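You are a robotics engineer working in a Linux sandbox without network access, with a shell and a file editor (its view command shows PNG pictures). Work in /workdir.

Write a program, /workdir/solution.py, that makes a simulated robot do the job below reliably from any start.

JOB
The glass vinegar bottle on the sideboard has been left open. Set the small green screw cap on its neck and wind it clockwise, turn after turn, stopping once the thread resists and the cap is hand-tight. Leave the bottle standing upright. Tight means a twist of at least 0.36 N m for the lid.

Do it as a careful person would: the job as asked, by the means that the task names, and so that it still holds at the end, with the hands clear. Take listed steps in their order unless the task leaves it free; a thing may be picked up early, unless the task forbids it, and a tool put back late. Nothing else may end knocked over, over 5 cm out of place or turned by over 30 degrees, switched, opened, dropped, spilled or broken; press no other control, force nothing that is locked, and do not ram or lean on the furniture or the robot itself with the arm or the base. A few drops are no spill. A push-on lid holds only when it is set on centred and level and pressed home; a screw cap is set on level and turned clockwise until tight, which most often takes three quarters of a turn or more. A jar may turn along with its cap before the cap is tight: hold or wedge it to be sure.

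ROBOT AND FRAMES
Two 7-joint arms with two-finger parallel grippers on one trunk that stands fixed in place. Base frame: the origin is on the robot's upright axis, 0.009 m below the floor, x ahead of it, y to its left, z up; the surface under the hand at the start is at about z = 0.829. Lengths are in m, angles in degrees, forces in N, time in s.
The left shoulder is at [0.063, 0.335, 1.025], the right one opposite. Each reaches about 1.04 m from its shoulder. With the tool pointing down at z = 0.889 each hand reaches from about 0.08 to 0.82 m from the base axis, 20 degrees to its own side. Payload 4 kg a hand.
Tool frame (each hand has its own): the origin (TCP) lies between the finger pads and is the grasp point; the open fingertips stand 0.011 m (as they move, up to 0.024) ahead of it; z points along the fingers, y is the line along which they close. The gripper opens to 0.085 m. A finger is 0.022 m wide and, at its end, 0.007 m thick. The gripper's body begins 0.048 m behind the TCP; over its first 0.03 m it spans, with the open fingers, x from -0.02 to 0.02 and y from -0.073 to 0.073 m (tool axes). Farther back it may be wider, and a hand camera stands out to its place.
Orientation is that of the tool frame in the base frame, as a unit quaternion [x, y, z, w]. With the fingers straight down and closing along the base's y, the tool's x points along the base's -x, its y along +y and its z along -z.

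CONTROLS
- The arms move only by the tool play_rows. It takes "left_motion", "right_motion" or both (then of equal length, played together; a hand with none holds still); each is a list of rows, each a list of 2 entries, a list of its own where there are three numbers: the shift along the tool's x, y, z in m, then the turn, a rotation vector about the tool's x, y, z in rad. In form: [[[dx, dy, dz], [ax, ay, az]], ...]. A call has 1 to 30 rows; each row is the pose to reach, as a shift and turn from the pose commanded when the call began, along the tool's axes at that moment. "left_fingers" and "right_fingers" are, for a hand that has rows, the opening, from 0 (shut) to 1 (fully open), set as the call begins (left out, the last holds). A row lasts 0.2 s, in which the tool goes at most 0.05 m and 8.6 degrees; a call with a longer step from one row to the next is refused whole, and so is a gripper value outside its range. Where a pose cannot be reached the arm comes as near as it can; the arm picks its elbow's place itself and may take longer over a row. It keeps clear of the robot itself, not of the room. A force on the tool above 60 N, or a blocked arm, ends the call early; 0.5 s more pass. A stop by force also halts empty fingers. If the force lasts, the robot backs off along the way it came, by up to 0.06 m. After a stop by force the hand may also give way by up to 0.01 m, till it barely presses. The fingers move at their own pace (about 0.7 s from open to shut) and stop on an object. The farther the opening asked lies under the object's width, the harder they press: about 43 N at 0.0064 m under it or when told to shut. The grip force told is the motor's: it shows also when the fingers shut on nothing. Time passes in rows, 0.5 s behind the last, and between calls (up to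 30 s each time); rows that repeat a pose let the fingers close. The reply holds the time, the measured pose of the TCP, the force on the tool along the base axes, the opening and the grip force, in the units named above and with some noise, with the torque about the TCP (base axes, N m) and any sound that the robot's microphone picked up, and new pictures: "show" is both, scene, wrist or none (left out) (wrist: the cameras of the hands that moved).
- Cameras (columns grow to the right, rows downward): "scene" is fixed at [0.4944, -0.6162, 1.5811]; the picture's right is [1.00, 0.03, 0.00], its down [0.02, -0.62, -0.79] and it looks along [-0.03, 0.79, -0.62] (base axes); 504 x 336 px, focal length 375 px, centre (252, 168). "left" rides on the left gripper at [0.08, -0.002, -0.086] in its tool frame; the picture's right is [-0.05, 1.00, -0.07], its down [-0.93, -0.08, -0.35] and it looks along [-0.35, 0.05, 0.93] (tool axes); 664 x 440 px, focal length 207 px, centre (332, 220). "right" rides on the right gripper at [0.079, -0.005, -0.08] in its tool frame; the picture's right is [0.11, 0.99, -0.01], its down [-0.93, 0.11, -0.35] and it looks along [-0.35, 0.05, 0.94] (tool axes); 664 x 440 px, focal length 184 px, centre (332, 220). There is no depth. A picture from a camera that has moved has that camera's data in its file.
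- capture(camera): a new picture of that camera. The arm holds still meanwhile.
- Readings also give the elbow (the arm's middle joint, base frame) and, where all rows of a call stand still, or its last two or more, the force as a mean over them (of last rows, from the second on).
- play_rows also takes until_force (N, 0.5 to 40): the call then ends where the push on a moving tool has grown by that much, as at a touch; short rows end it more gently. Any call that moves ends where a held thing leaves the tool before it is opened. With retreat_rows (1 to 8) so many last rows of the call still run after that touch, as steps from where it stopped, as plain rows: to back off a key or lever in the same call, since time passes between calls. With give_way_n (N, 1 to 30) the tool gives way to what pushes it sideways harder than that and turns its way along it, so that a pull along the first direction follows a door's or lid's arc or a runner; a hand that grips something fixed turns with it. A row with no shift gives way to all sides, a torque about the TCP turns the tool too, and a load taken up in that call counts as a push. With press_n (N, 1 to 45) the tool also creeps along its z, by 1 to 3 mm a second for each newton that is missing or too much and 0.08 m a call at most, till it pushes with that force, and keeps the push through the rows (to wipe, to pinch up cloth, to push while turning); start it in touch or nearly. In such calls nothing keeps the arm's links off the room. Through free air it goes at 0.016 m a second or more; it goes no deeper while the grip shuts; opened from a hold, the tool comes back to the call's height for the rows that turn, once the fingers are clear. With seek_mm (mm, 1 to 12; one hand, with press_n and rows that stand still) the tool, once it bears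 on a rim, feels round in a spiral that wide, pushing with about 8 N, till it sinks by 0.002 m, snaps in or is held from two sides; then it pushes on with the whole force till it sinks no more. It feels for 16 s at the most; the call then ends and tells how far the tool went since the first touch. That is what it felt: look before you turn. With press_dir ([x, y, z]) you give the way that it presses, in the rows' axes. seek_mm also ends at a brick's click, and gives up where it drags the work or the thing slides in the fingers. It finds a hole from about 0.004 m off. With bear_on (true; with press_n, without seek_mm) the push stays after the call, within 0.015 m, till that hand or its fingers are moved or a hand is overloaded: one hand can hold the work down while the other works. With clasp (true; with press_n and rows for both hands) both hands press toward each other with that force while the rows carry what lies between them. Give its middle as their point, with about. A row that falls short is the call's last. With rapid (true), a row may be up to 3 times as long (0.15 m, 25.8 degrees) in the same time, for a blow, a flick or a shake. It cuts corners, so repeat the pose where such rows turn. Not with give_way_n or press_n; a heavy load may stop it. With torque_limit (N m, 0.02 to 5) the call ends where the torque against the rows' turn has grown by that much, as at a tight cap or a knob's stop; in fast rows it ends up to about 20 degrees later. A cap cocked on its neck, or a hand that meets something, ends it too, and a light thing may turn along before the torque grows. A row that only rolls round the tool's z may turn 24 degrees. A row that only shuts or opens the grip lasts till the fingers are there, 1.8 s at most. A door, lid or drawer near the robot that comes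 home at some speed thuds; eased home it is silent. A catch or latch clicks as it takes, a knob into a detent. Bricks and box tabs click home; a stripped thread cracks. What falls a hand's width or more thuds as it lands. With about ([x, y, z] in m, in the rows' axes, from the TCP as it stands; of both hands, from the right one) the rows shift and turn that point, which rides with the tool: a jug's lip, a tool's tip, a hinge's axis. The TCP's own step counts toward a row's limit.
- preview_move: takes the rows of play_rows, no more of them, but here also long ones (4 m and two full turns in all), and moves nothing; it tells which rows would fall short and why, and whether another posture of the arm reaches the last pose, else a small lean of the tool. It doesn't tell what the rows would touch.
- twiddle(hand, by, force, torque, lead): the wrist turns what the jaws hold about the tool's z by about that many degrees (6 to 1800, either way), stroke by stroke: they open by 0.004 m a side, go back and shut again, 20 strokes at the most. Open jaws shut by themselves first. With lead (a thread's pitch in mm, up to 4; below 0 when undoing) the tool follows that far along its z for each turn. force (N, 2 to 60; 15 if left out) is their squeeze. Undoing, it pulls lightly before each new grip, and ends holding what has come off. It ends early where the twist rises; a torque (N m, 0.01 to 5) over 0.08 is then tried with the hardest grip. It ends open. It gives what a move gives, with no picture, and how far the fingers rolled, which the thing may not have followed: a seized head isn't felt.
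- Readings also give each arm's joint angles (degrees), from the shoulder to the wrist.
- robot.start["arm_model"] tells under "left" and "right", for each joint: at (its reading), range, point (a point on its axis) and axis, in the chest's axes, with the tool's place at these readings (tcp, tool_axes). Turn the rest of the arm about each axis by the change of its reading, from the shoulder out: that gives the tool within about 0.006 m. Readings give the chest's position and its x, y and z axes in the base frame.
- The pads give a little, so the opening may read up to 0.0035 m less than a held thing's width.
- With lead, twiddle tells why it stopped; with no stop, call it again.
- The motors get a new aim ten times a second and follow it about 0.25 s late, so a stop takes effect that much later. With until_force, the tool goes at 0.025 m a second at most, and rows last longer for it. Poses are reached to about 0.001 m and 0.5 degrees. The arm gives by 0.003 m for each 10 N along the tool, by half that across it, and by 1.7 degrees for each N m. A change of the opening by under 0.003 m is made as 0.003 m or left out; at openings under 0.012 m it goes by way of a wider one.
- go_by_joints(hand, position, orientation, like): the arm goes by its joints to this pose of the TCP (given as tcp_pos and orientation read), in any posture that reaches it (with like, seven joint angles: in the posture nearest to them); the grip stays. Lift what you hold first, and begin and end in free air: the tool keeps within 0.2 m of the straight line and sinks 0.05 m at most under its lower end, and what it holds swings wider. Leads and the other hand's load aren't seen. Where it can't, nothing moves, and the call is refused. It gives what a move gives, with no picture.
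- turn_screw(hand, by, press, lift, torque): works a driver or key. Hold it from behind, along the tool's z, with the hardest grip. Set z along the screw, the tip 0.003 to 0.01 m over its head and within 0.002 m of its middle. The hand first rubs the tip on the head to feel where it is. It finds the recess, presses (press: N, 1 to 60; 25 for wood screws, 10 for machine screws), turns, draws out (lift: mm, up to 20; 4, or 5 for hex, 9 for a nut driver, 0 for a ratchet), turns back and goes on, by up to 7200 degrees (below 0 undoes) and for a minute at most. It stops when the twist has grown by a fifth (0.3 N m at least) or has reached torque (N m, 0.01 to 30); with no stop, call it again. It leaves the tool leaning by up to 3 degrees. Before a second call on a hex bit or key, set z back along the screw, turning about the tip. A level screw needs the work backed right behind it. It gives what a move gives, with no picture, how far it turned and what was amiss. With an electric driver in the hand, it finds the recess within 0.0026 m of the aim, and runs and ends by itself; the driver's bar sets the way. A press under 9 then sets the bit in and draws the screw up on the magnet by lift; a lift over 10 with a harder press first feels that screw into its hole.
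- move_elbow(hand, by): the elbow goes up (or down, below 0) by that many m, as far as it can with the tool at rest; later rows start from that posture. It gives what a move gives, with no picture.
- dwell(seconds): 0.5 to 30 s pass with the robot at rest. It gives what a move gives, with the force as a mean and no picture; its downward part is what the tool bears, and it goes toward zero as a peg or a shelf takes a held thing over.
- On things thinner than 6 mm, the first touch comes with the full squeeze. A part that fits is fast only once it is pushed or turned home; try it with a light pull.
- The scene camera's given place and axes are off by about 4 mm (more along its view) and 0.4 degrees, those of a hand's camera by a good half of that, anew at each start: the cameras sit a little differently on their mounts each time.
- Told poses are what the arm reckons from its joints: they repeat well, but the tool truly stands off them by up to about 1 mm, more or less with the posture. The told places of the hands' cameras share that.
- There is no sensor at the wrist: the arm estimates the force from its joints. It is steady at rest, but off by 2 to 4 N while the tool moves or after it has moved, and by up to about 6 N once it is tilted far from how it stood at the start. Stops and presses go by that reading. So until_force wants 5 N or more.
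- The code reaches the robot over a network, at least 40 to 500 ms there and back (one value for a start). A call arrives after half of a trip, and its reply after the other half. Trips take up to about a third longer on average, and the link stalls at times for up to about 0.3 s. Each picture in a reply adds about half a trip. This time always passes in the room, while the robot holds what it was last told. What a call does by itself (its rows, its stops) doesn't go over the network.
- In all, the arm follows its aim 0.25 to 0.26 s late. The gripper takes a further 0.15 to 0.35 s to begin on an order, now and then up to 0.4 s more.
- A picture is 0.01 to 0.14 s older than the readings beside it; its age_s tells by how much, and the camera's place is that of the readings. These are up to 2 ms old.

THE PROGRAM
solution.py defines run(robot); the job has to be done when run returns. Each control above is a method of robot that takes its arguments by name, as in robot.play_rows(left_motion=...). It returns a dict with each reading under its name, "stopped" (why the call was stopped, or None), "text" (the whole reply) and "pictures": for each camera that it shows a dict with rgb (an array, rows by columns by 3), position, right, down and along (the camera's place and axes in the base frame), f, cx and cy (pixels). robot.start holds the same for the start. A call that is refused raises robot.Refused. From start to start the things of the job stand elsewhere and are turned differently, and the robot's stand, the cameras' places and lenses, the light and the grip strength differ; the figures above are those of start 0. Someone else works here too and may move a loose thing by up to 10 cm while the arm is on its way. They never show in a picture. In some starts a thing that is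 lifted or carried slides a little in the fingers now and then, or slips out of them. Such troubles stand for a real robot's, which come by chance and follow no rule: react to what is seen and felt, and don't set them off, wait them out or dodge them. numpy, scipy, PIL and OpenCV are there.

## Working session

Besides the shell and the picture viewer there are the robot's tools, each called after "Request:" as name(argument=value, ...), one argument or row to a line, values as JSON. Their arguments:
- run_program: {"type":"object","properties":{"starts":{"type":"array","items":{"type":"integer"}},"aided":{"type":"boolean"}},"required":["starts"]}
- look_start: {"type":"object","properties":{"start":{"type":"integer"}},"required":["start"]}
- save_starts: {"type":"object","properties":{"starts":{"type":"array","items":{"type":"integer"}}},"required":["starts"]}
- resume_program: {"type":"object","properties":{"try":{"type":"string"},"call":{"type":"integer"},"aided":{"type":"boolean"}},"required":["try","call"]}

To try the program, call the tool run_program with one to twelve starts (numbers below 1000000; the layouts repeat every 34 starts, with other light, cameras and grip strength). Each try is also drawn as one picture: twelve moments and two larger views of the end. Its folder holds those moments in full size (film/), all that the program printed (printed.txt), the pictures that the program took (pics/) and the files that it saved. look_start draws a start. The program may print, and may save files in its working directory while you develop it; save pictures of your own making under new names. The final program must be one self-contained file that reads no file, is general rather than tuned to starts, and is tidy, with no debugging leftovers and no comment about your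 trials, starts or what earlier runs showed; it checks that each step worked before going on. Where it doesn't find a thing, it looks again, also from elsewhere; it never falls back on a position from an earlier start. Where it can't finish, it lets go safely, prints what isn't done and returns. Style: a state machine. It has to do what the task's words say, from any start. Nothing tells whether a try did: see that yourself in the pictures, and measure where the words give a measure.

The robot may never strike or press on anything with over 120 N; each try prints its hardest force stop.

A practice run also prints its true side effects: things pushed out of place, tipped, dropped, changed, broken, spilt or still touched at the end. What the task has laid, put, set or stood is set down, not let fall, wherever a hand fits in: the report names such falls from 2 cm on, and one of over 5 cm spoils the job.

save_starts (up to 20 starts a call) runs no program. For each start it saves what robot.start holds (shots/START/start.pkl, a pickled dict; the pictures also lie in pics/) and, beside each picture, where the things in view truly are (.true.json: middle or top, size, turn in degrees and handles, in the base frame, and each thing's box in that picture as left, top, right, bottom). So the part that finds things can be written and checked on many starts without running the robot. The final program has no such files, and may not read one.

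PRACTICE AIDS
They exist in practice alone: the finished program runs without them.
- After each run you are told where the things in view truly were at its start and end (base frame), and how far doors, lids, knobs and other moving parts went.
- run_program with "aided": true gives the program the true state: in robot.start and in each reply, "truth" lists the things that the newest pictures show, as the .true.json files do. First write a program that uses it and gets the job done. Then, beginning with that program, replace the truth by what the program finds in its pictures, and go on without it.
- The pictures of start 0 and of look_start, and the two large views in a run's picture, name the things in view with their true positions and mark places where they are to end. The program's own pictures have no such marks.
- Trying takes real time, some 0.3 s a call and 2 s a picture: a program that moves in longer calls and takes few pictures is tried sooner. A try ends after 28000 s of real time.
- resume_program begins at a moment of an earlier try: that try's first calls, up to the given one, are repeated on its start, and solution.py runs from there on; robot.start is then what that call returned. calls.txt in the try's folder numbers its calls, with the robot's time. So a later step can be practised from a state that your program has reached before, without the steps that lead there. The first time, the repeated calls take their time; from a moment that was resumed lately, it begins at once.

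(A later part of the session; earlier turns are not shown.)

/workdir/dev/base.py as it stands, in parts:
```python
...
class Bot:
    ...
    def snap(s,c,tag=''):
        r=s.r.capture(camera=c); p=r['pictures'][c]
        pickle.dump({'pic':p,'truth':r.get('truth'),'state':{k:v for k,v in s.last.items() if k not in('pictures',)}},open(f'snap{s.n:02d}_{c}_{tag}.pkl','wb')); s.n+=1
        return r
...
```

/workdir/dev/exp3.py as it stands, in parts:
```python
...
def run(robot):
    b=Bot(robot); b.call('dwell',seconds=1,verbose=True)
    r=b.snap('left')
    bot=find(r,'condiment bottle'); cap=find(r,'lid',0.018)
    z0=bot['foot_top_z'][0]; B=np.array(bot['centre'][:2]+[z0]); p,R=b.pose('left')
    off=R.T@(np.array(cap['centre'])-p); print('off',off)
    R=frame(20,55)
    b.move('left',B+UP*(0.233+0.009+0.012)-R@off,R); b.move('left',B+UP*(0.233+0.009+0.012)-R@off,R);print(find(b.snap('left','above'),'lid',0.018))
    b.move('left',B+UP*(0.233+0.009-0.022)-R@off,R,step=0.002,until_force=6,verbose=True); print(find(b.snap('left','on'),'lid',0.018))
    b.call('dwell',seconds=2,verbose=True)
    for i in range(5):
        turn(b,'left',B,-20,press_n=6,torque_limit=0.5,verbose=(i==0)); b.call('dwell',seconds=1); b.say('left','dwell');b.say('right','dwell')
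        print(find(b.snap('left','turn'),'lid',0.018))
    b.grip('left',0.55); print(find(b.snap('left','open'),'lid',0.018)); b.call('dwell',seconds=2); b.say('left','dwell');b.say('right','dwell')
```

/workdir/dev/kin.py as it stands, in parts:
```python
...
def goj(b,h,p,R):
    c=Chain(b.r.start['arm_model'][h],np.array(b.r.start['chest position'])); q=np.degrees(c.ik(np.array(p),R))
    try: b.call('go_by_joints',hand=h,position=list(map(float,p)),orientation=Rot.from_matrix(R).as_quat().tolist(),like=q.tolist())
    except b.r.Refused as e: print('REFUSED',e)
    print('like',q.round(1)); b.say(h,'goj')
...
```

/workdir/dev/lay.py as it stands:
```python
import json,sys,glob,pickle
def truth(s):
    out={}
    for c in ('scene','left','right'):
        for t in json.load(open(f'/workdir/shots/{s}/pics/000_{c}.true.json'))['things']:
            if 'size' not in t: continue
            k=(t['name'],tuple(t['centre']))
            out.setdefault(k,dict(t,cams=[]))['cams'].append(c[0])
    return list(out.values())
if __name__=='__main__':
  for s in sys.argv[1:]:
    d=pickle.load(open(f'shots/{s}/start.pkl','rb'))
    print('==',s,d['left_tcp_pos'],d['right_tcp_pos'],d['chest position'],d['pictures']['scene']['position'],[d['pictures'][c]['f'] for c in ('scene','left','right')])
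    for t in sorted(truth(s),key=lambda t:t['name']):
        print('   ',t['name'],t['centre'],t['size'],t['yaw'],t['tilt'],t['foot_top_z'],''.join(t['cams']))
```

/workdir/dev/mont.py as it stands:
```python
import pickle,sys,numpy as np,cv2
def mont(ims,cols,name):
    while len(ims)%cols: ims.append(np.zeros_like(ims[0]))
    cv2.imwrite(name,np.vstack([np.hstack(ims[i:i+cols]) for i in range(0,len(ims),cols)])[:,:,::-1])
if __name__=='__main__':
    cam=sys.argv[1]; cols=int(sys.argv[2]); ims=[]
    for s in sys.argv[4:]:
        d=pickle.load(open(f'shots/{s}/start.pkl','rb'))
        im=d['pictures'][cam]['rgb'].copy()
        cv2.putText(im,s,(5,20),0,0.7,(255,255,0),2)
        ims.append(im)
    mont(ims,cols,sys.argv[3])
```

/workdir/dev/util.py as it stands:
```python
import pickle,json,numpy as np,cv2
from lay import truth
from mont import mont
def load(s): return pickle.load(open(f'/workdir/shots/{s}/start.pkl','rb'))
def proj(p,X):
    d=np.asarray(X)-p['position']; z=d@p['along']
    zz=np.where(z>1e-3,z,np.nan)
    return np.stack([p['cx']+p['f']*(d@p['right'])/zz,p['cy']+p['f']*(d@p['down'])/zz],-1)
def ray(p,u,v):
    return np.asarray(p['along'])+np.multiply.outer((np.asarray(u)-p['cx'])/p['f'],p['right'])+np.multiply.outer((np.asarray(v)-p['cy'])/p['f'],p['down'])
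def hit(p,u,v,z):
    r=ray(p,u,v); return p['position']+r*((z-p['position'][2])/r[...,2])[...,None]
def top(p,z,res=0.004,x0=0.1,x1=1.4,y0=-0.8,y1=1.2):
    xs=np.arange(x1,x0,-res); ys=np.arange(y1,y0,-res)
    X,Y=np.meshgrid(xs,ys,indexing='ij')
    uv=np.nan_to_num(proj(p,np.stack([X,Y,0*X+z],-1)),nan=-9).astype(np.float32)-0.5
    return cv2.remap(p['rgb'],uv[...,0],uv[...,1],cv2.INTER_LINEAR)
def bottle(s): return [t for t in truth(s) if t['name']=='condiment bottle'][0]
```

Request:
run_program(
  starts=[12,13,14,15,16,17,18,19,20,21,22],
  aided=true,
)

```text
start 12: the program ran to its end; ended at 27 s after 12 calls; force stops 0; side effects: none; picture: runs/010_start12/film.png
truly, at the start (base frame, m): condiment bottle middle [0.975, 0.092, 0.929], turned -122.0 degrees; box lid middle [0.561, -0.203, 0.92], turned -113.0 degrees; shoe box middle [0.561, -0.203, 0.873], turned -113.0 degrees
truly, at the end (base frame, m): condiment bottle middle [0.975, 0.092, 0.929], turned -122.0 degrees; lid middle [0.788, -0.027, 0.822], turned 43.0 degrees; lid middle [1.166, 0.262, 1.023], turned 53.0 degrees; box lid middle [0.561, -0.203, 0.92], turned -113.0 degrees; cereal bowl middle [0.99, 0.359, 0.847], turned 75.0 degrees; rolled socks middle [0.231, -0.573, 0.882], turned 43.0 degrees; water bottle middle [1.166, 0.262, 0.919], turned 53.0 degrees

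start 13: the program ran to its end; ended at 24 s after 12 calls; force stops 0; side effects: none; picture: runs/010_start13/film.png
truly, at the start (base frame, m): condiment bottle middle [0.904, 0.198, 0.935], turned 126.0 degrees; box lid middle [0.533, -0.225, 0.926], turned -145.0 degrees; shoe box middle [0.533, -0.225, 0.879], turned -145.0 degrees
truly, at the end (base frame, m): condiment bottle middle [0.904, 0.198, 0.935], turned 126.0 degrees; lid middle [0.767, 0.045, 0.827], turned 49.0 degrees; box lid middle [0.533, -0.225, 0.926], turned -145.0 degrees; rolled socks middle [0.272, -0.558, 0.888], turned 49.0 degrees; lid middle [1.12, 0.388, 1.028], turned 14.0 degrees; cereal bowl middle [0.968, 0.435, 0.852], turned 65.0 degrees

start 14: the program ran to its end; ended at 24 s after 12 calls; force stops 0; side effects: none; picture: runs/010_start14/film.png
truly, at the start (base frame, m): condiment bottle middle [0.87, 0.018, 0.929], turned 32.0 degrees; box lid middle [0.523, -0.239, 0.92], turned -134.0 degrees; shoe box middle [0.523, -0.239, 0.873], turned -134.0 degrees
truly, at the end (base frame, m): condiment bottle middle [0.87, 0.018, 0.929], turned 32.0 degrees; lid middle [0.768, 0.012, 0.822], turned 51.0 degrees; box lid middle [0.523, -0.239, 0.92], turned -134.0 degrees; rolled socks middle [0.293, -0.607, 0.883], turned 51.0 degrees; cereal bowl middle [0.889, 0.359, 0.847], turned 4.0 degrees

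start 15: the program ran to its end; ended at 23 s after 12 calls; force stops 0; side effects: none; picture: runs/010_start15/film.png
truly, at the start (base frame, m): condiment bottle middle [0.933, 0.029, 0.939], turned 45.0 degrees; box lid middle [0.548, -0.278, 0.93], turned -163.0 degrees; shoe box middle [0.548, -0.278, 0.883], turned -163.0 degrees
truly, at the end (base frame, m): condiment bottle middle [0.933, 0.029, 0.939], turned 45.0 degrees; lid middle [0.781, -0.009, 0.831], turned 47.0 degrees; box lid middle [0.548, -0.278, 0.93], turned -163.0 degrees; lid middle [1.136, 0.295, 1.032], turned 26.0 degrees; rolled socks middle [0.259, -0.589, 0.892], turned 47.0 degrees; cereal bowl middle [1.007, 0.327, 0.856], turned 33.0 degrees; shoe box middle [0.548, -0.278, 0.883], turned -163.0 degrees

start 16: the program ran to its end; ended at 25 s after 12 calls; force stops 0; side effects: none; picture: runs/010_start16/film.png
truly, at the start (base frame, m): condiment bottle middle [0.634, 0.838, 0.946], turned 117.0 degrees; box lid middle [0.5, 0.218, 0.937], turned -128.0 degrees; shoe box middle [0.5, 0.218, 0.89], turned -128.0 degrees; rolled socks middle [0.541, -0.27, 0.9], turned 92.0 degrees; cereal bowl middle [0.358, 0.872, 0.864], turned 137.0 degrees
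truly, at the end (base frame, m): condiment bottle middle [0.634, 0.838, 0.946], turned 117.0 degrees; lid middle [0.529, 0.983, 1.04], turned 131.0 degrees; water bottle middle [0.529, 0.983, 0.936], turned 131.0 degrees; cereal bowl middle [0.358, 0.872, 0.864], turned 137.0 degrees; rolled socks middle [0.546, -0.38, 0.9], turned 122.0 degrees; lid middle [0.487, 0.509, 0.839], turned 92.0 degrees; rolled socks middle [0.541, -0.27, 0.9], turned 92.0 degrees; small spray bottle middle [0.445, 1.124, 0.942], turned -77.0 degrees

start 17: the program ran to its end; ended at 27 s after 12 calls; force stops 0; side effects: none; picture: runs/010_start17/film.png
truly, at the start (base frame, m): condiment bottle middle [0.958, 0.031, 0.929], turned -120.0 degrees; box lid middle [0.471, -0.352, 0.92], turned -139.0 degrees; shoe box middle [0.471, -0.352, 0.873], turned -139.0 degrees
truly, at the end (base frame, m): condiment bottle middle [0.958, 0.031, 0.929], turned -120.0 degrees; box lid middle [0.471, -0.352, 0.92], turned -139.0 degrees; cereal bowl middle [0.941, 0.197, 0.846], turned -7.0 degrees; lid middle [0.76, -0.106, 0.821], turned 42.0 degrees; lid middle [1.161, 0.18, 1.022], turned 51.0 degrees; shoe box middle [0.471, -0.352, 0.873], turned -139.0 degrees

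start 18: the program ran to its end; ended at 24 s after 12 calls; force stops 0; side effects: none; picture: runs/010_start18/film.png
truly, at the start (base frame, m): condiment bottle middle [0.747, 0.204, 0.937], turned -27.0 degrees; lid middle [0.648, 0.266, 1.031], turned 150.0 degrees; small spray bottle trigger middle [0.535, 0.433, 1.001], turned to -0.0 degrees (shut 0.0, open 20.0); cereal bowl middle [0.518, 0.195, 0.855], turned 36.0 degrees; small spray bottle middle [0.541, 0.403, 0.933], turned -80.0 degrees; water bottle middle [0.648, 0.266, 0.927], turned 150.0 degrees
truly, at the end (base frame, m): condiment bottle middle [0.747, 0.204, 0.937], turned -27.0 degrees; lid middle [0.648, 0.266, 1.031], turned 150.0 degrees; water bottle middle [0.648, 0.266, 0.927], turned 150.0 degrees; small spray bottle trigger middle [0.535, 0.433, 1.001], turned to -0.0 degrees (shut 0.0, open 20.0); small spray bottle middle [0.541, 0.403, 0.933], turned -80.0 degrees; cereal bowl middle [0.518, 0.195, 0.855], turned 36.0 degrees; box lid middle [0.606, -0.529, 0.928], turned -97.0 degrees
truly, parts that move: small spray bottle trigger turns from 0 (shut) to 20 (open) degrees: -0 at the start, -0 to -0 on the way, -0 at the end

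start 19: the program ran to its end; ended at 22 s after 12 calls; force stops 0; side effects: none; picture: runs/010_start19/film.png
truly, at the start (base frame, m): condiment bottle middle [0.593, 0.153, 0.937], turned -88.0 degrees; lid middle [0.506, 0.279, 1.03], turned 71.0 degrees; lid middle [0.426, -0.195, 0.829], turned 87.0 degrees; small spray bottle trigger middle [0.449, 0.437, 1.001], turned to -0.0 degrees (shut 0.0, open 20.0); water bottle middle [0.506, 0.279, 0.927], turned 71.0 degrees; cereal bowl middle [0.34, 0.276, 0.854], turned 34.0 degrees; small spray bottle middle [0.42, 0.427, 0.933], turned -161.0 degrees; box lid middle [0.406, -0.486, 0.928], turned -125.0 degrees
truly, at the end (base frame, m): condiment bottle middle [0.593, 0.153, 0.937], turned -88.0 degrees; lid middle [0.506, 0.279, 1.03], turned 71.0 degrees; water bottle middle [0.506, 0.279, 0.927], turned 71.0 degrees; box lid middle [0.406, -0.486, 0.928], turned -125.0 degrees; cereal bowl middle [0.34, 0.276, 0.854], turned 34.0 degrees; small spray bottle middle [0.42, 0.427, 0.933], turned -161.0 degrees; shoe box middle [0.406, -0.486, 0.881], turned -125.0 degrees
truly, parts that move: small spray bottle trigger turns from 0 (shut) to 20 (open) degrees: -0 at the start, -0 to -0 on the way, -0 at the end

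start 20: the program ran to its end; ended at 23 s after 12 calls; force stops 0; side effects: none; picture: runs/010_start20/film.png
truly, at the start (base frame, m): condiment bottle middle [0.841, -0.114, 0.935], turned -24.0 degrees; box lid middle [0.553, -0.347, 0.926], turned -126.0 degrees; shoe box middle [0.553, -0.347, 0.879], turned -126.0 degrees
truly, at the end (base frame, m): condiment bottle middle [0.841, -0.114, 0.935], turned -24.0 degrees; lid middle [0.75, -0.079, 0.828], turned 44.0 degrees; box lid middle [0.553, -0.347, 0.926], turned -126.0 degrees; shoe box middle [0.553, -0.347, 0.879], turned -126.0 degrees

start 21: the program ran to its end; ended at 27 s after 12 calls; force stops 0; side effects: none; picture: runs/010_start21/film.png
truly, at the start (base frame, m): condiment bottle middle [0.814, 0.051, 0.946], turned 2.0 degrees; box lid middle [0.543, -0.25, 0.937], turned -144.0 degrees; shoe box middle [0.543, -0.25, 0.89], turned -144.0 degrees
truly, at the end (base frame, m): condiment bottle middle [0.814, 0.051, 0.946], turned 2.0 degrees; lid middle [0.72, -0.011, 0.838], turned 46.0 degrees; box lid middle [0.543, -0.25, 0.937], turned -144.0 degrees; rolled socks middle [0.194, -0.587, 0.899], turned 46.0 degrees; shoe box middle [0.543, -0.25, 0.89], turned -144.0 degrees

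start 22: the program ran to its end; ended at 22 s after 12 calls; force stops 0; side effects: none; picture: runs/010_start22/film.png
truly, at the start (base frame, m): condiment bottle middle [0.774, 0.169, 0.932], turned -11.0 degrees; lid middle [0.658, 0.303, 1.026], turned 127.0 degrees; cereal bowl middle [0.523, 0.265, 0.85], turned 112.0 degrees; small spray bottle trigger middle [0.569, 0.477, 0.996], turned to -0.0 degrees (shut 0.0, open 20.0); water bottle middle [0.658, 0.303, 0.922], turned 127.0 degrees; small spray bottle middle [0.58, 0.449, 0.928], turned -69.0 degrees; lid middle [0.595, -0.165, 0.825], turned 89.0 degrees
truly, at the end (base frame, m): condiment bottle middle [0.774, 0.169, 0.932], turned -11.0 degrees; lid middle [0.658, 0.303, 1.026], turned 127.0 degrees; water bottle middle [0.658, 0.303, 0.922], turned 127.0 degrees; small spray bottle trigger middle [0.569, 0.477, 0.996], turned to -0.0 degrees (shut 0.0, open 20.0); cereal bowl middle [0.523, 0.265, 0.85], turned 112.0 degrees; small spray bottle middle [0.58, 0.449, 0.928], turned -69.0 degrees; box lid middle [0.647, -0.485, 0.923], turned -90.0 degrees
truly, parts that move: small spray bottle trigger turns from 0 (shut) to 20 (open) degrees: -0 at the start, -0 to -0 on the way, -0 at the end
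```

Request:
run_program(
  starts=[23,24,25,26,27,28,29,30,31,32,33],
  aided=true,
)

```text
start 23: the program ran to its end; ended at 23 s after 12 calls; force stops 0; side effects: none; picture: runs/011_start23/film.png
truly, at the start (base frame, m): condiment bottle middle [0.626, 0.144, 0.934], turned -12.0 degrees; lid middle [0.505, 0.293, 1.028], turned 139.0 degrees; water bottle middle [0.505, 0.293, 0.924], turned 139.0 degrees; small spray bottle trigger middle [0.426, 0.466, 0.998], turned to -0.0 degrees (shut 0.0, open 20.0); cereal bowl middle [0.376, 0.153, 0.852], turned 53.0 degrees; small spray bottle middle [0.435, 0.436, 0.93], turned -73.0 degrees; lid middle [0.458, -0.181, 0.827], turned 89.0 degrees
truly, at the end (base frame, m): condiment bottle middle [0.626, 0.144, 0.934], turned -12.0 degrees; lid middle [0.505, 0.293, 1.028], turned 139.0 degrees; water bottle middle [0.505, 0.293, 0.924], turned 139.0 degrees; cereal bowl middle [0.376, 0.153, 0.852], turned 53.0 degrees; box lid middle [0.457, -0.534, 0.925], turned -114.0 degrees; small spray bottle middle [0.435, 0.436, 0.93], turned -73.0 degrees; shoe box middle [0.457, -0.534, 0.878], turned -114.0 degrees
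truly, parts that move: small spray bottle trigger turns from 0 (shut) to 20 (open) degrees: -0 at the start, -0 to -0 on the way, -0 at the end

start 24: the program ran to its end; ended at 25 s after 12 calls; force stops 0; side effects: none; picture: runs/011_start24/film.png
truly, at the start (base frame, m): condiment bottle middle [0.843, 0.137, 0.928], turned 74.0 degrees; cereal bowl middle [0.623, 0.206, 0.846], turned 119.0 degrees; lid middle [0.787, 0.335, 1.022], turned 122.0 degrees; small spray bottle trigger middle [0.67, 0.51, 0.992], turned to -0.0 degrees (shut 0.0, open 20.0)
truly, at the end (base frame, m): condiment bottle middle [0.843, 0.137, 0.928], turned 74.0 degrees; lid middle [0.787, 0.335, 1.022], turned 122.0 degrees; water bottle middle [0.787, 0.335, 0.918], turned 122.0 degrees; cereal bowl middle [0.623, 0.206, 0.846], turned 119.0 degrees; small spray bottle trigger middle [0.67, 0.51, 0.992], turned to -0.0 degrees (shut 0.0, open 20.0); small spray bottle middle [0.682, 0.481, 0.924], turned -68.0 degrees
truly, parts that move: small spray bottle trigger turns from 0 (shut) to 20 (open) degrees: -0 at the start, -0 to -0 on the way, -0 at the end

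start 25: the program ran to its end; ended at 22 s after 12 calls; force stops 0; side effects: none; picture: runs/011_start25/film.png
truly, at the start (base frame, m): condiment bottle middle [0.648, 0.204, 0.94], turned 109.0 degrees; lid middle [0.566, 0.245, 1.034], turned 52.0 degrees; small spray bottle trigger middle [0.509, 0.389, 1.004], turned to -0.0 degrees (shut 0.0, open 20.0); water bottle middle [0.566, 0.245, 0.93], turned 52.0 degrees; small spray bottle middle [0.48, 0.378, 0.936], turned -161.0 degrees; cereal bowl middle [0.376, 0.137, 0.858], turned 141.0 degrees; lid middle [0.49, -0.242, 0.833], turned 87.0 degrees
truly, at the end (base frame, m): condiment bottle middle [0.648, 0.204, 0.94], turned 109.0 degrees; lid middle [0.566, 0.245, 1.034], turned 52.0 degrees; small spray bottle trigger middle [0.509, 0.389, 1.004], turned to -0.0 degrees (shut 0.0, open 20.0); water bottle middle [0.566, 0.245, 0.93], turned 52.0 degrees; small spray bottle middle [0.48, 0.378, 0.936], turned -161.0 degrees; cereal bowl middle [0.376, 0.137, 0.858], turned 141.0 degrees; box lid middle [0.466, -0.589, 0.931], turned -108.0 degrees; shoe box middle [0.466, -0.589, 0.884], turned -108.0 degrees
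truly, parts that move: small spray bottle trigger turns from 0 (shut) to 20 (open) degrees: -0 at the start, -0 to -0 on the way, -0 at the end

start 26: the program ran to its end; ended at 24 s after 12 calls; force stops 0; side effects: none; picture: runs/011_start26/film.png
truly, at the start (base frame, m): condiment bottle middle [0.963, 0.295, 0.933], turned 75.0 degrees; box lid middle [0.575, -0.124, 0.924], turned -115.0 degrees; shoe box middle [0.575, -0.124, 0.877], turned -115.0 degrees
truly, at the end (base frame, m): condiment bottle middle [0.963, 0.295, 0.933], turned 75.0 degrees; lid middle [1.094, 0.43, 1.026], turned 17.0 degrees; cereal bowl middle [0.893, 0.448, 0.85], turned 24.0 degrees; water bottle middle [1.094, 0.43, 0.923], turned 17.0 degrees; lid middle [0.74, 0.096, 0.825], turned 50.0 degrees; rolled socks middle [0.257, -0.517, 0.886], turned 50.0 degrees; rolled socks middle [0.186, -0.602, 0.899], turned -25.0 degrees

start 27: the program ran to its end; ended at 21 s after 12 calls; force stops 0; side effects: none; picture: runs/011_start27/film.png
truly, at the start (base frame, m): condiment bottle middle [0.688, 0.464, 0.931], turned -147.0 degrees; box lid middle [0.55, 0.063, 0.921], turned -84.0 degrees; shoe box middle [0.55, 0.063, 0.874], turned -84.0 degrees; lid middle [0.603, 0.43, 0.823], turned 85.0 degrees
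truly, at the end (base frame, m): condiment bottle middle [0.688, 0.464, 0.931], turned -147.0 degrees; lid middle [0.603, 0.43, 0.823], turned 85.0 degrees; rolled socks middle [0.56, -0.349, 0.897], turned -95.0 degrees; rolled socks middle [0.551, -0.458, 0.884], turned 115.0 degrees; box lid middle [0.55, 0.063, 0.921], turned -84.0 degrees

start 28: the program ran to its end; ended at 24 s after 12 calls; force stops 0; side effects: none; picture: runs/011_start28/film.png
truly, at the start (base frame, m): condiment bottle middle [0.798, -0.024, 0.945], turned 117.0 degrees; box lid middle [0.544, -0.226, 0.935], turned -121.0 degrees; shoe box middle [0.544, -0.226, 0.888], turned -121.0 degrees
truly, at the end (base frame, m): condiment bottle middle [0.798, -0.024, 0.945], turned 117.0 degrees; lid middle [0.719, 0.009, 0.837], turned 48.0 degrees; box lid middle [0.544, -0.226, 0.935], turned -121.0 degrees; shoe box middle [0.544, -0.226, 0.888], turned -121.0 degrees; rolled socks middle [0.215, -0.586, 0.911], turned -132.0 degrees

start 29: the program ran to its end; ended at 22 s after 12 calls; force stops 0; side effects: none; picture: runs/011_start29/film.png
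truly, at the start (base frame, m): condiment bottle middle [0.727, 0.566, 0.939], turned 42.0 degrees; box lid middle [0.598, 0.172, 0.929], turned -103.0 degrees; shoe box middle [0.598, 0.172, 0.882], turned -103.0 degrees; rolled socks middle [0.535, -0.307, 0.892], turned 87.0 degrees
truly, at the end (base frame, m): condiment bottle middle [0.727, 0.566, 0.939], turned 42.0 degrees; lid middle [0.551, 0.473, 0.831], turned 87.0 degrees; rolled socks middle [0.53, -0.417, 0.892], turned 117.0 degrees; rolled socks middle [0.535, -0.307, 0.892], turned 87.0 degrees; box lid middle [0.598, 0.172, 0.929], turned -103.0 degrees; lid middle [0.62, 0.944, 1.032], turned 94.0 degrees

start 30: the program ran to its end; ended at 24 s after 12 calls; force stops 0; side effects: none; picture: runs/011_start30/film.png
truly, at the start (base frame, m): condiment bottle middle [0.891, -0.19, 0.94], turned 101.0 degrees; box lid middle [0.495, -0.333, 0.931], turned -171.0 degrees; shoe box middle [0.495, -0.333, 0.884], turned -171.0 degrees
truly, at the end (base frame, m): condiment bottle middle [0.891, -0.19, 0.94], turned 101.0 degrees; lid middle [0.736, -0.15, 0.833], turned 39.0 degrees; box lid middle [0.495, -0.333, 0.931], turned -171.0 degrees; shoe box middle [0.495, -0.333, 0.884], turned -171.0 degrees; cereal bowl middle [0.957, 0.14, 0.858], turned 80.0 degrees

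start 31: the program ran to its end; ended at 23 s after 12 calls; force stops 0; side effects: none; picture: runs/011_start31/film.png
truly, at the start (base frame, m): condiment bottle middle [0.886, 0.013, 0.942], turned 85.0 degrees; box lid middle [0.501, -0.244, 0.933], turned -149.0 degrees; shoe box middle [0.501, -0.244, 0.886], turned -149.0 degrees
truly, at the end (base frame, m): condiment bottle middle [0.886, 0.013, 0.942], turned 85.0 degrees; lid middle [0.715, 0.013, 0.834], turned 46.0 degrees; box lid middle [0.501, -0.244, 0.933], turned -149.0 degrees; cereal bowl middle [0.909, 0.335, 0.859], turned 64.0 degrees; lid middle [1.075, 0.331, 1.035], turned 77.0 degrees; rolled socks middle [0.191, -0.566, 0.895], turned 46.0 degrees; shoe box middle [0.501, -0.244, 0.886], turned -149.0 degrees

start 32: the program ran to its end; ended at 25 s after 12 calls; force stops 0; side effects: none; picture: runs/011_start32/film.png
truly, at the start (base frame, m): condiment bottle middle [0.919, 0.044, 0.936], turned 89.0 degrees; box lid middle [0.488, -0.252, 0.927], turned -111.0 degrees; shoe box middle [0.488, -0.252, 0.88], turned -111.0 degrees
truly, at the end (base frame, m): condiment bottle middle [0.919, 0.044, 0.936], turned 89.0 degrees; lid middle [0.696, 0.033, 0.829], turned 51.0 degrees; box lid middle [0.488, -0.252, 0.927], turned -111.0 degrees; lid middle [1.024, 0.369, 1.03], turned 70.0 degrees; cereal bowl middle [0.848, 0.343, 0.854], turned 70.0 degrees; rolled socks middle [0.224, -0.588, 0.902], turned -46.0 degrees; shoe box middle [0.488, -0.252, 0.88], turned -111.0 degrees; water bottle middle [1.024, 0.369, 0.926], turned 70.0 degrees

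start 33: the program ran to its end; ended at 24 s after 12 calls; force stops 0; side effects: none; picture: runs/011_start33/film.png
truly, at the start (base frame, m): condiment bottle middle [0.915, 0.076, 0.946], turned -59.0 degrees; box lid middle [0.557, -0.21, 0.936], turned -90.0 degrees; shoe box middle [0.557, -0.21, 0.89], turned -90.0 degrees
truly, at the end (base frame, m): condiment bottle middle [0.915, 0.076, 0.946], turned -59.0 degrees; lid middle [0.73, -0.002, 0.838], turned 47.0 degrees; cereal bowl middle [0.913, 0.303, 0.863], turned 38.0 degrees; lid middle [1.083, 0.318, 1.039], turned -5.0 degrees; box lid middle [0.557, -0.21, 0.936], turned -90.0 degrees; rolled socks middle [0.215, -0.589, 0.912], turned -50.0 degrees; water bottle middle [1.083, 0.318, 0.936], turned -5.0 degrees
```

```bash
cd /workdir; ls runs; grep -l "STOP\|REFUS" runs/*/log.txt
```

```text
004_start0
005_start0
006_start0
007_start0
008_start12
009_start0
009_start1
009_start10
009_start11
009_start2
009_start3
009_start4
009_start5
009_start6
009_start7
009_start8
009_start9
010_start12
010_start13
010_start14
010_start15
010_start16
010_start17
010_start18
010_start19
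010_start20
010_start21
010_start22
011_start23
011_start24
011_start25
011_start26
011_start27
011_start28
011_start29
011_start30
011_start31
011_start32
011_start33
```

```bash
cd /workdir/dev; cat > data.py <<'E'
from util import *
import glob,os
def rundir(s): return glob.glob(f'/workdir/runs/0{"09" if s<12 else "10" if s<23 else "11"}_start{s}')[0]
def views(s):
    out={f.split('_')[-1][:-4]:pickle.load(open(f,'rb'))['pic'] for f in sorted(glob.glob(rundir(s)+'/snap*.pkl'))}
    st=pickle.load(open(rundir(s)+'/start.pkl','rb'))
    out.update({'0'+c[0]:p for c,p in st['pictures'].items()}); return out
def name(t):
    n=t['name']
    if n=='lid': return 'cap' if abs(min(t['size'])-0.018)<0.002 else 'bluecap'
    return {'condiment bottle':'bottle','cereal bowl':'bowl','water bottle':'water','small spray bottle':'spray','box lid':'box','shoe box':'box'}.get(n,n)
if __name__=='__main__':
    L={}
    for s in range(34):
        T={}
        ts=pickle.load(open(rundir(s)+'/start.pkl','rb'))['truth']
        for f in sorted(glob.glob(rundir(s)+'/snap*.pkl')): ts=ts+pickle.load(open(f,'rb'))['truth']
        for t in ts:
            if 'size' in t and 'socks' not in t['name']:
                n=name(t)
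                if n in T and np.linalg.norm(np.subtract(T[n]['centre'][:2],t['centre'][:2]))>0.003: print('moved',s,n)
                T[n]=t
        if 'water' not in T and 'bluecap' in T: T['water']=T['bluecap']
        T.pop('bluecap',None); L[s]=T
        print(s,'missing',set('cap bottle bowl water spray box'.split())-set(T),end='; ')
    json.dump(L,open('layouts.json','w'))
else:
    LAY={int(k):v for k,v in json.load(open('/workdir/dev/layouts.json')).items()}
E
python3 data.py; python3 - <<'E'
from data import *
ims=[]
for s in (16,22,24,31):
    v=views(s)
    for k in ('L2','R1','near'):
        im=v[k]['rgb'].copy(); cv2.putText(im,f'{s} {k}',(5,20),0,0.7,(255,255,0),2); ims.append(im[:380])
mont(ims,3,'m1.png')
E
```

```text
0 missing set(); 1 missing {'water', 'spray', 'bowl'}; 2 missing {'water', 'spray'}; 3 missing {'spray'}; 4 missing {'water', 'spray'}; 5 missing {'spray'}; 6 missing set(); 7 missing set(); 8 missing set(); 9 missing {'spray'}; 10 missing {'spray'}; 11 missing {'spray', 'bowl'}; 12 missing {'spray'}; 13 missing {'spray'}; 14 missing {'water', 'spray'}; 15 missing {'spray'}; 16 missing set(); 17 missing {'spray'}; 18 missing {'cap'}; 19 missing set(); 20 missing {'water', 'spray', 'bowl'}; 21 missing {'water', 'spray', 'bowl'}; 22 missing set(); 23 missing set(); 24 missing {'box', 'cap'}; 25 missing set(); 26 missing {'spray'}; 27 missing {'water', 'spray', 'bowl'}; 28 missing {'water', 'spray', 'bowl'}; 29 missing {'spray', 'bowl'}; 30 missing {'water', 'spray'}; 31 missing {'spray'}; 32 missing {'spray'}; 33 missing {'spray'}; 
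```

View /workdir/dev/m1.png

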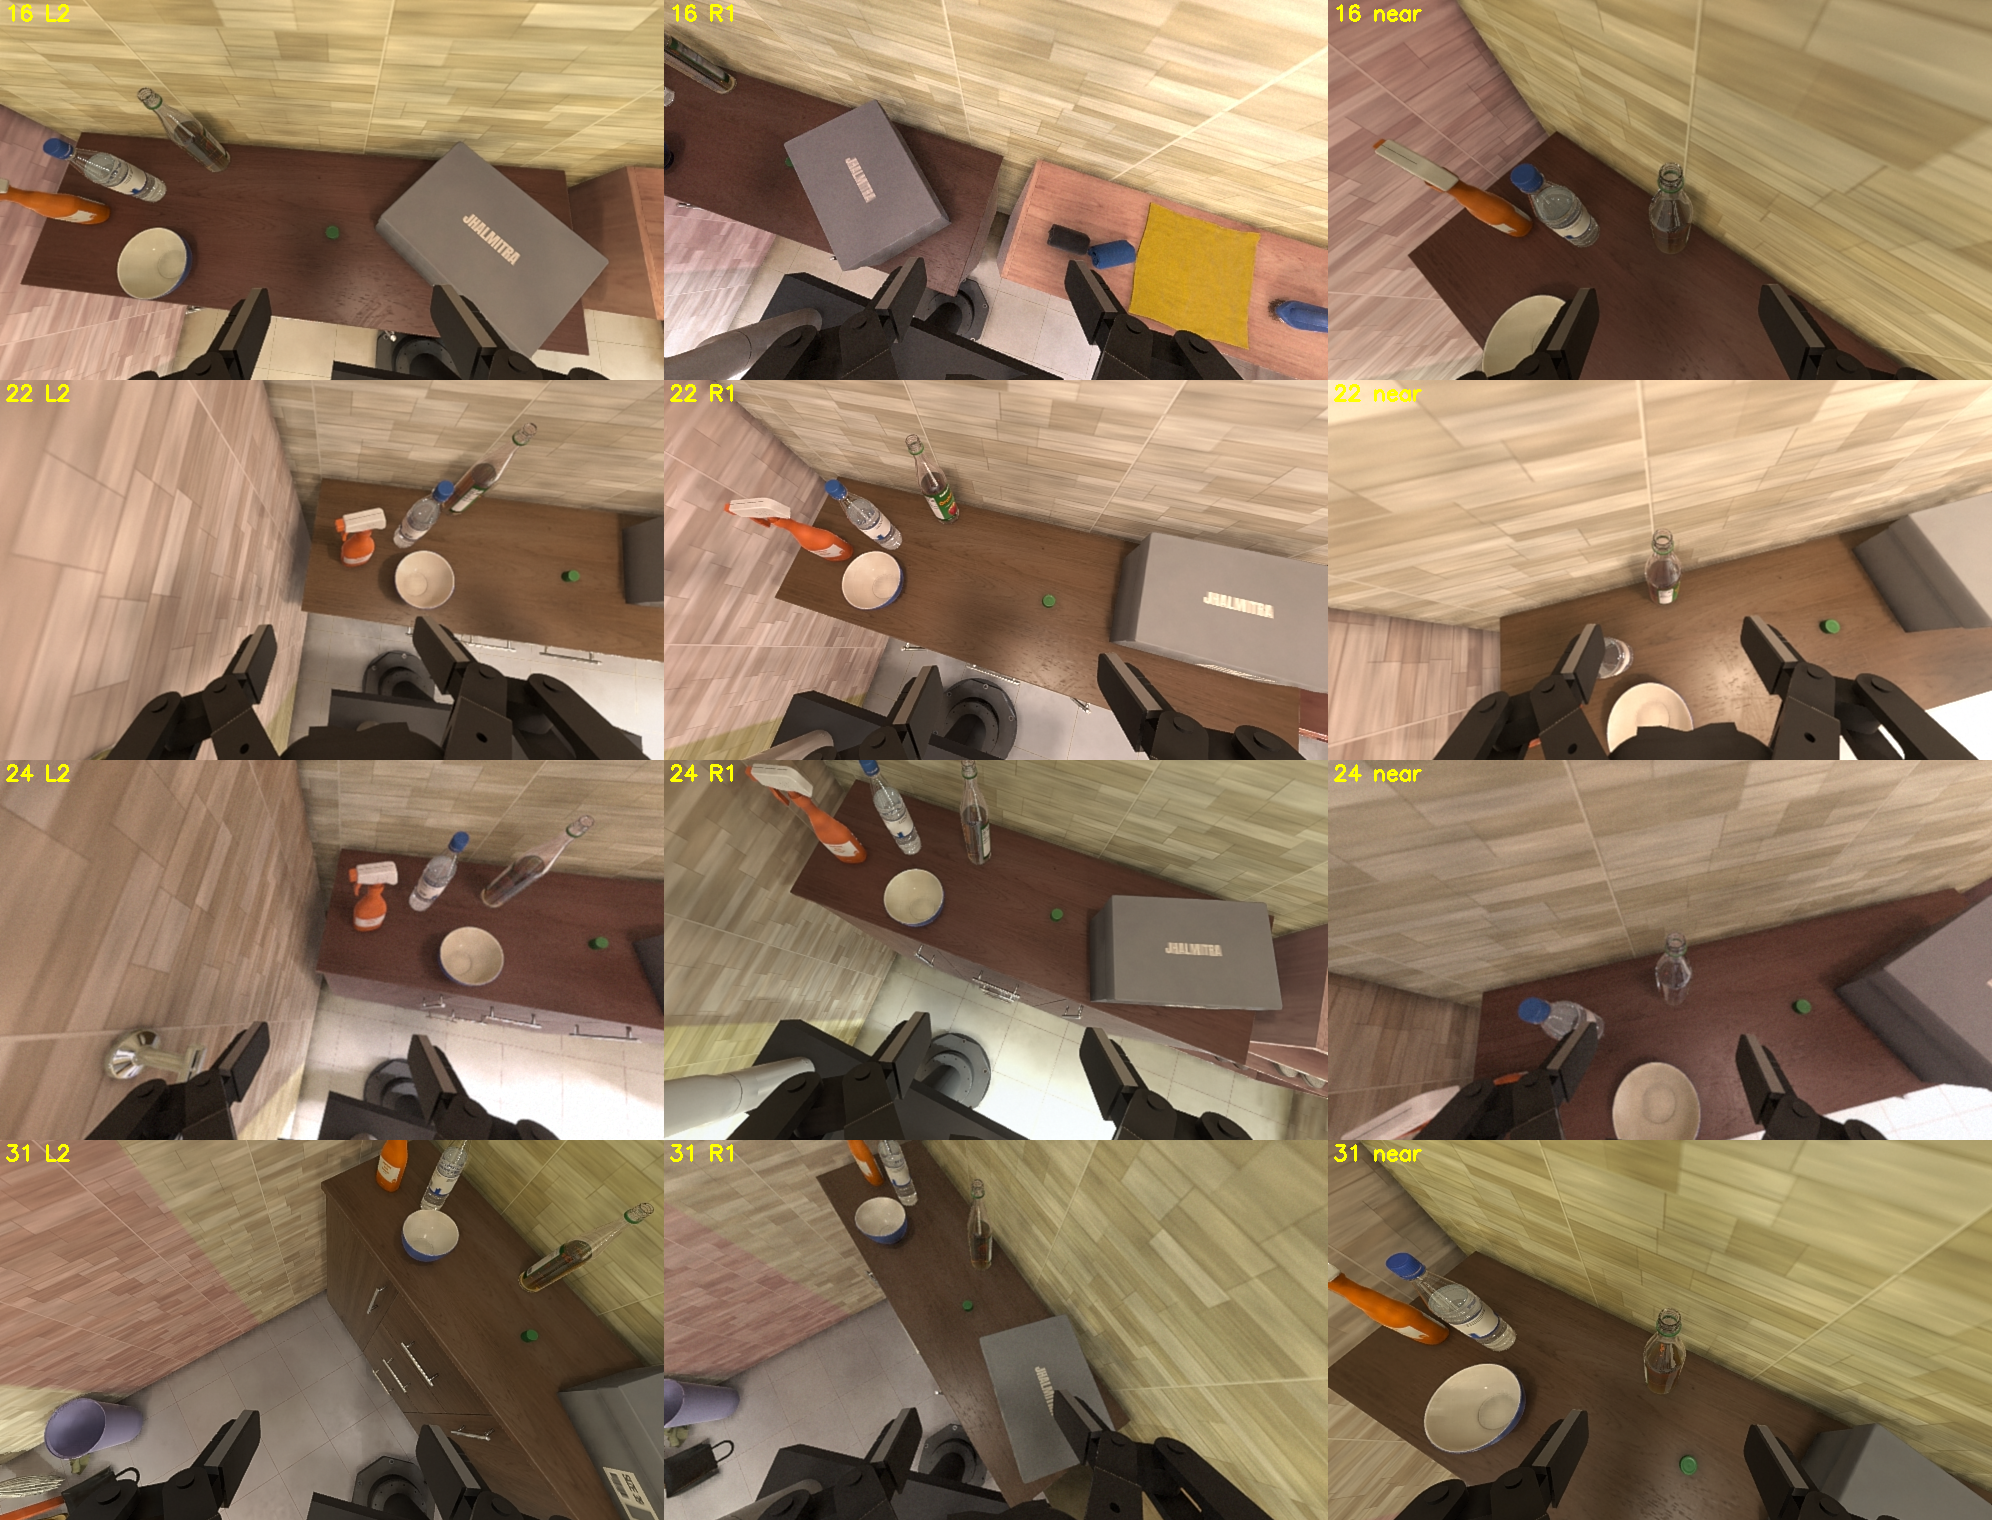

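```bash
cd /workdir/dev; python3 - <<'E'
from data import *
ims=[]
B=np.array([0.708,0.194,0.829])
for f in ('snap07_right_botnear','snap08_right_botnear'):
    p=pickle.load(open(f'../runs/005_start0/{f}.pkl','rb'))['pic']; d=B-p['position']; d[2]=0; D=np.linalg.norm(d); d/=D; e=np.cross(d,[0,0,1])
    a,z=np.meshgrid(np.arange(-.05,.05,.0003),np.arange(.245,-.01,-.0003))
    s=a/D
    uv=proj(p,B+(a*np.sqrt(1-s*s))[...,None]*e-(a*s)[...,None]*d+z[...,None]*np.array([0,0,1])).astype(np.float32)-.5
    im=cv2.remap(p['rgb'],uv[...,0],uv[...,1],cv2.INTER_CUBIC)
    for v in np.arange(-.04,.041,.01):
        for w in np.arange(0,.245,.01):
            c=(int(round((v+.05)/.0003)),int(round((.245-w)/.0003))); cv2.circle(im,c,1,(0,255,255),-1)
            if v<-.035: cv2.putText(im,'%d'%round(w*100),(2,c[1]+4),0,.4,(255,255,0))
    ims.append(im[:850,:333])
cr=[]
for s in (0,1,4,7,9,12,16,18,22,24,26,30,31,32,33):
    v=views(s); b=LAY[s]['bottle']; 
    for k,h in (('near',24),('L1',16)):
        p=v[k]; uv=proj(p,b['centre'][:2]+[b['foot_top_z'][0]+.21])
        cr.append(cv2.resize(cv2.getRectSubPix(p['rgb'],(2*h,2*h),tuple(uv-.5)),(170,170),interpolation=cv2.INTER_CUBIC))
g=np.vstack([np.hstack(cr[i:i+6]) for i in range(0,30,6)])
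cv2.imwrite('m1.png',np.hstack(ims+[g])[:,:,::-1])
E
```

```text
(no output)
```

View /workdir/dev/m1.png

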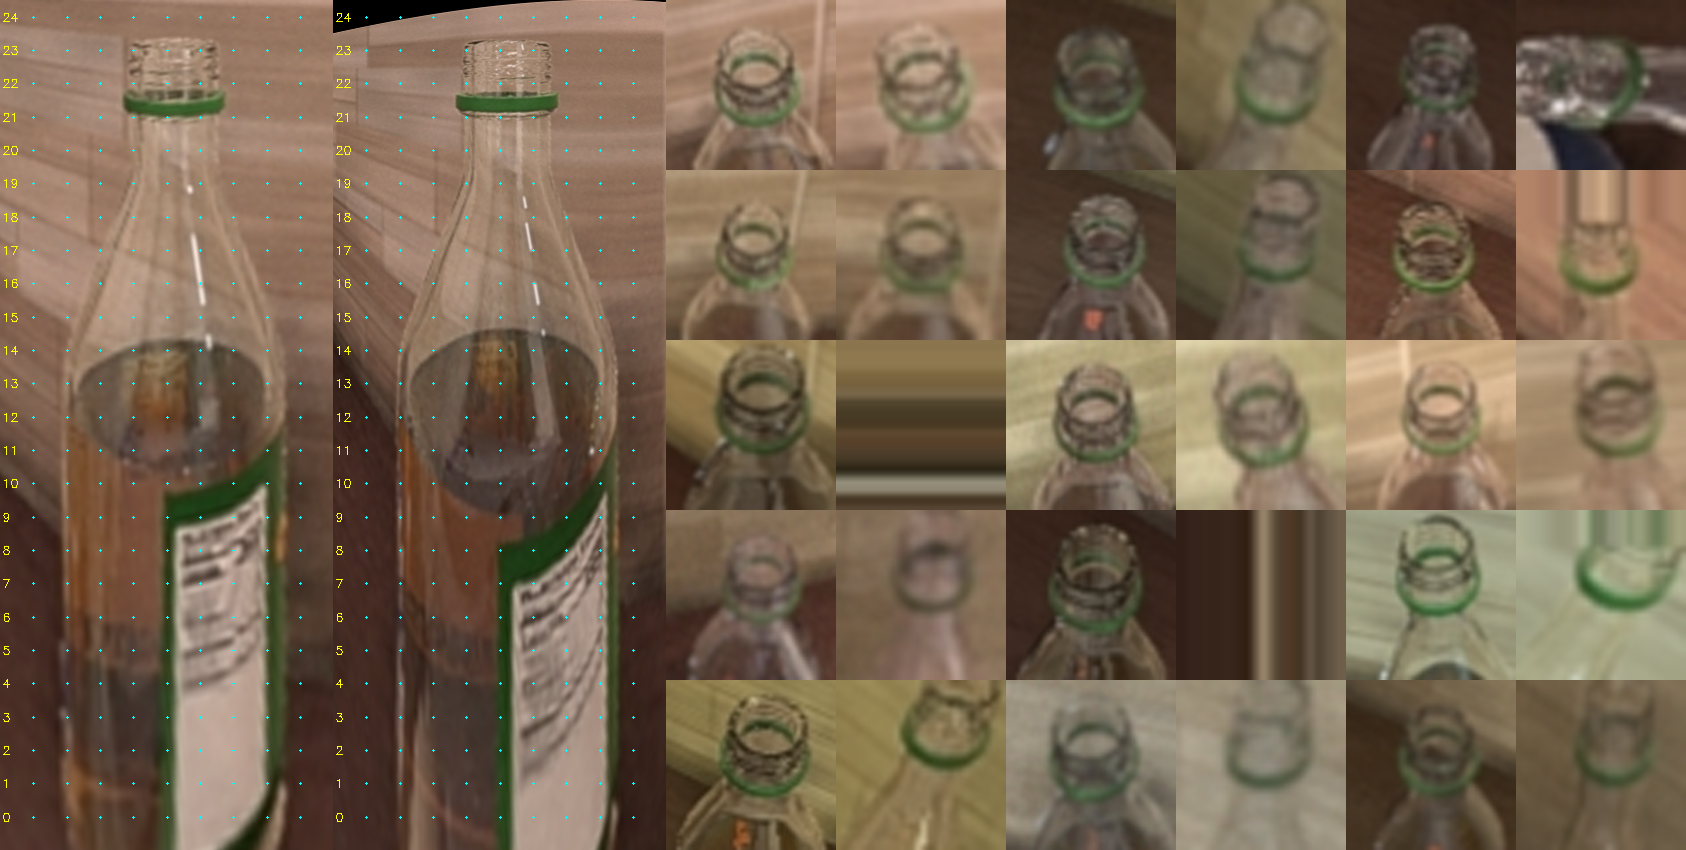

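```bash
cd /workdir/dev; python3 - <<'E'
from data import *
ims=[]
for s in (0,1,4,12,16,22,26,30):
    v=views(s); T=LAY[s]; z=T['bottle']['foot_top_z'][0]; th=np.radians(T['cap']['yaw']); c=np.array(T['cap']['centre'][:2])
    u=np.array([np.cos(th),np.sin(th)]); n=np.array([u[1],-u[0]])
    a,b=np.meshgrid(np.arange(.9,-.7,-.002),np.arange(.3,-.3,-.002))
    P=np.concatenate([c+a[...,None]*u+b[...,None]*n,0*a[...,None]+z],-1)
    acc=[]
    for k in ('L1','L2','R1','S'):
        uv=np.nan_to_num(proj(v[k],P),nan=-9).astype(np.float32)-.5
        im=cv2.remap(v[k]['rgb'].astype(np.float32),uv[...,0],uv[...,1],cv2.INTER_LINEAR,borderValue=(np.nan,)*3); acc.append(im)
    im=np.nan_to_num(np.nanmean(acc,0)).astype(np.uint8)
    for x in range(0,800,50):
        for y in range(0,300,50): cv2.circle(im,(x,y),1,(0,255,255),-1)
    ims.append(im[:300,:800])
mont(ims,2,'m1.png')
E
```

```text
<stdin>:12: RuntimeWarning: Mean of empty slice
```

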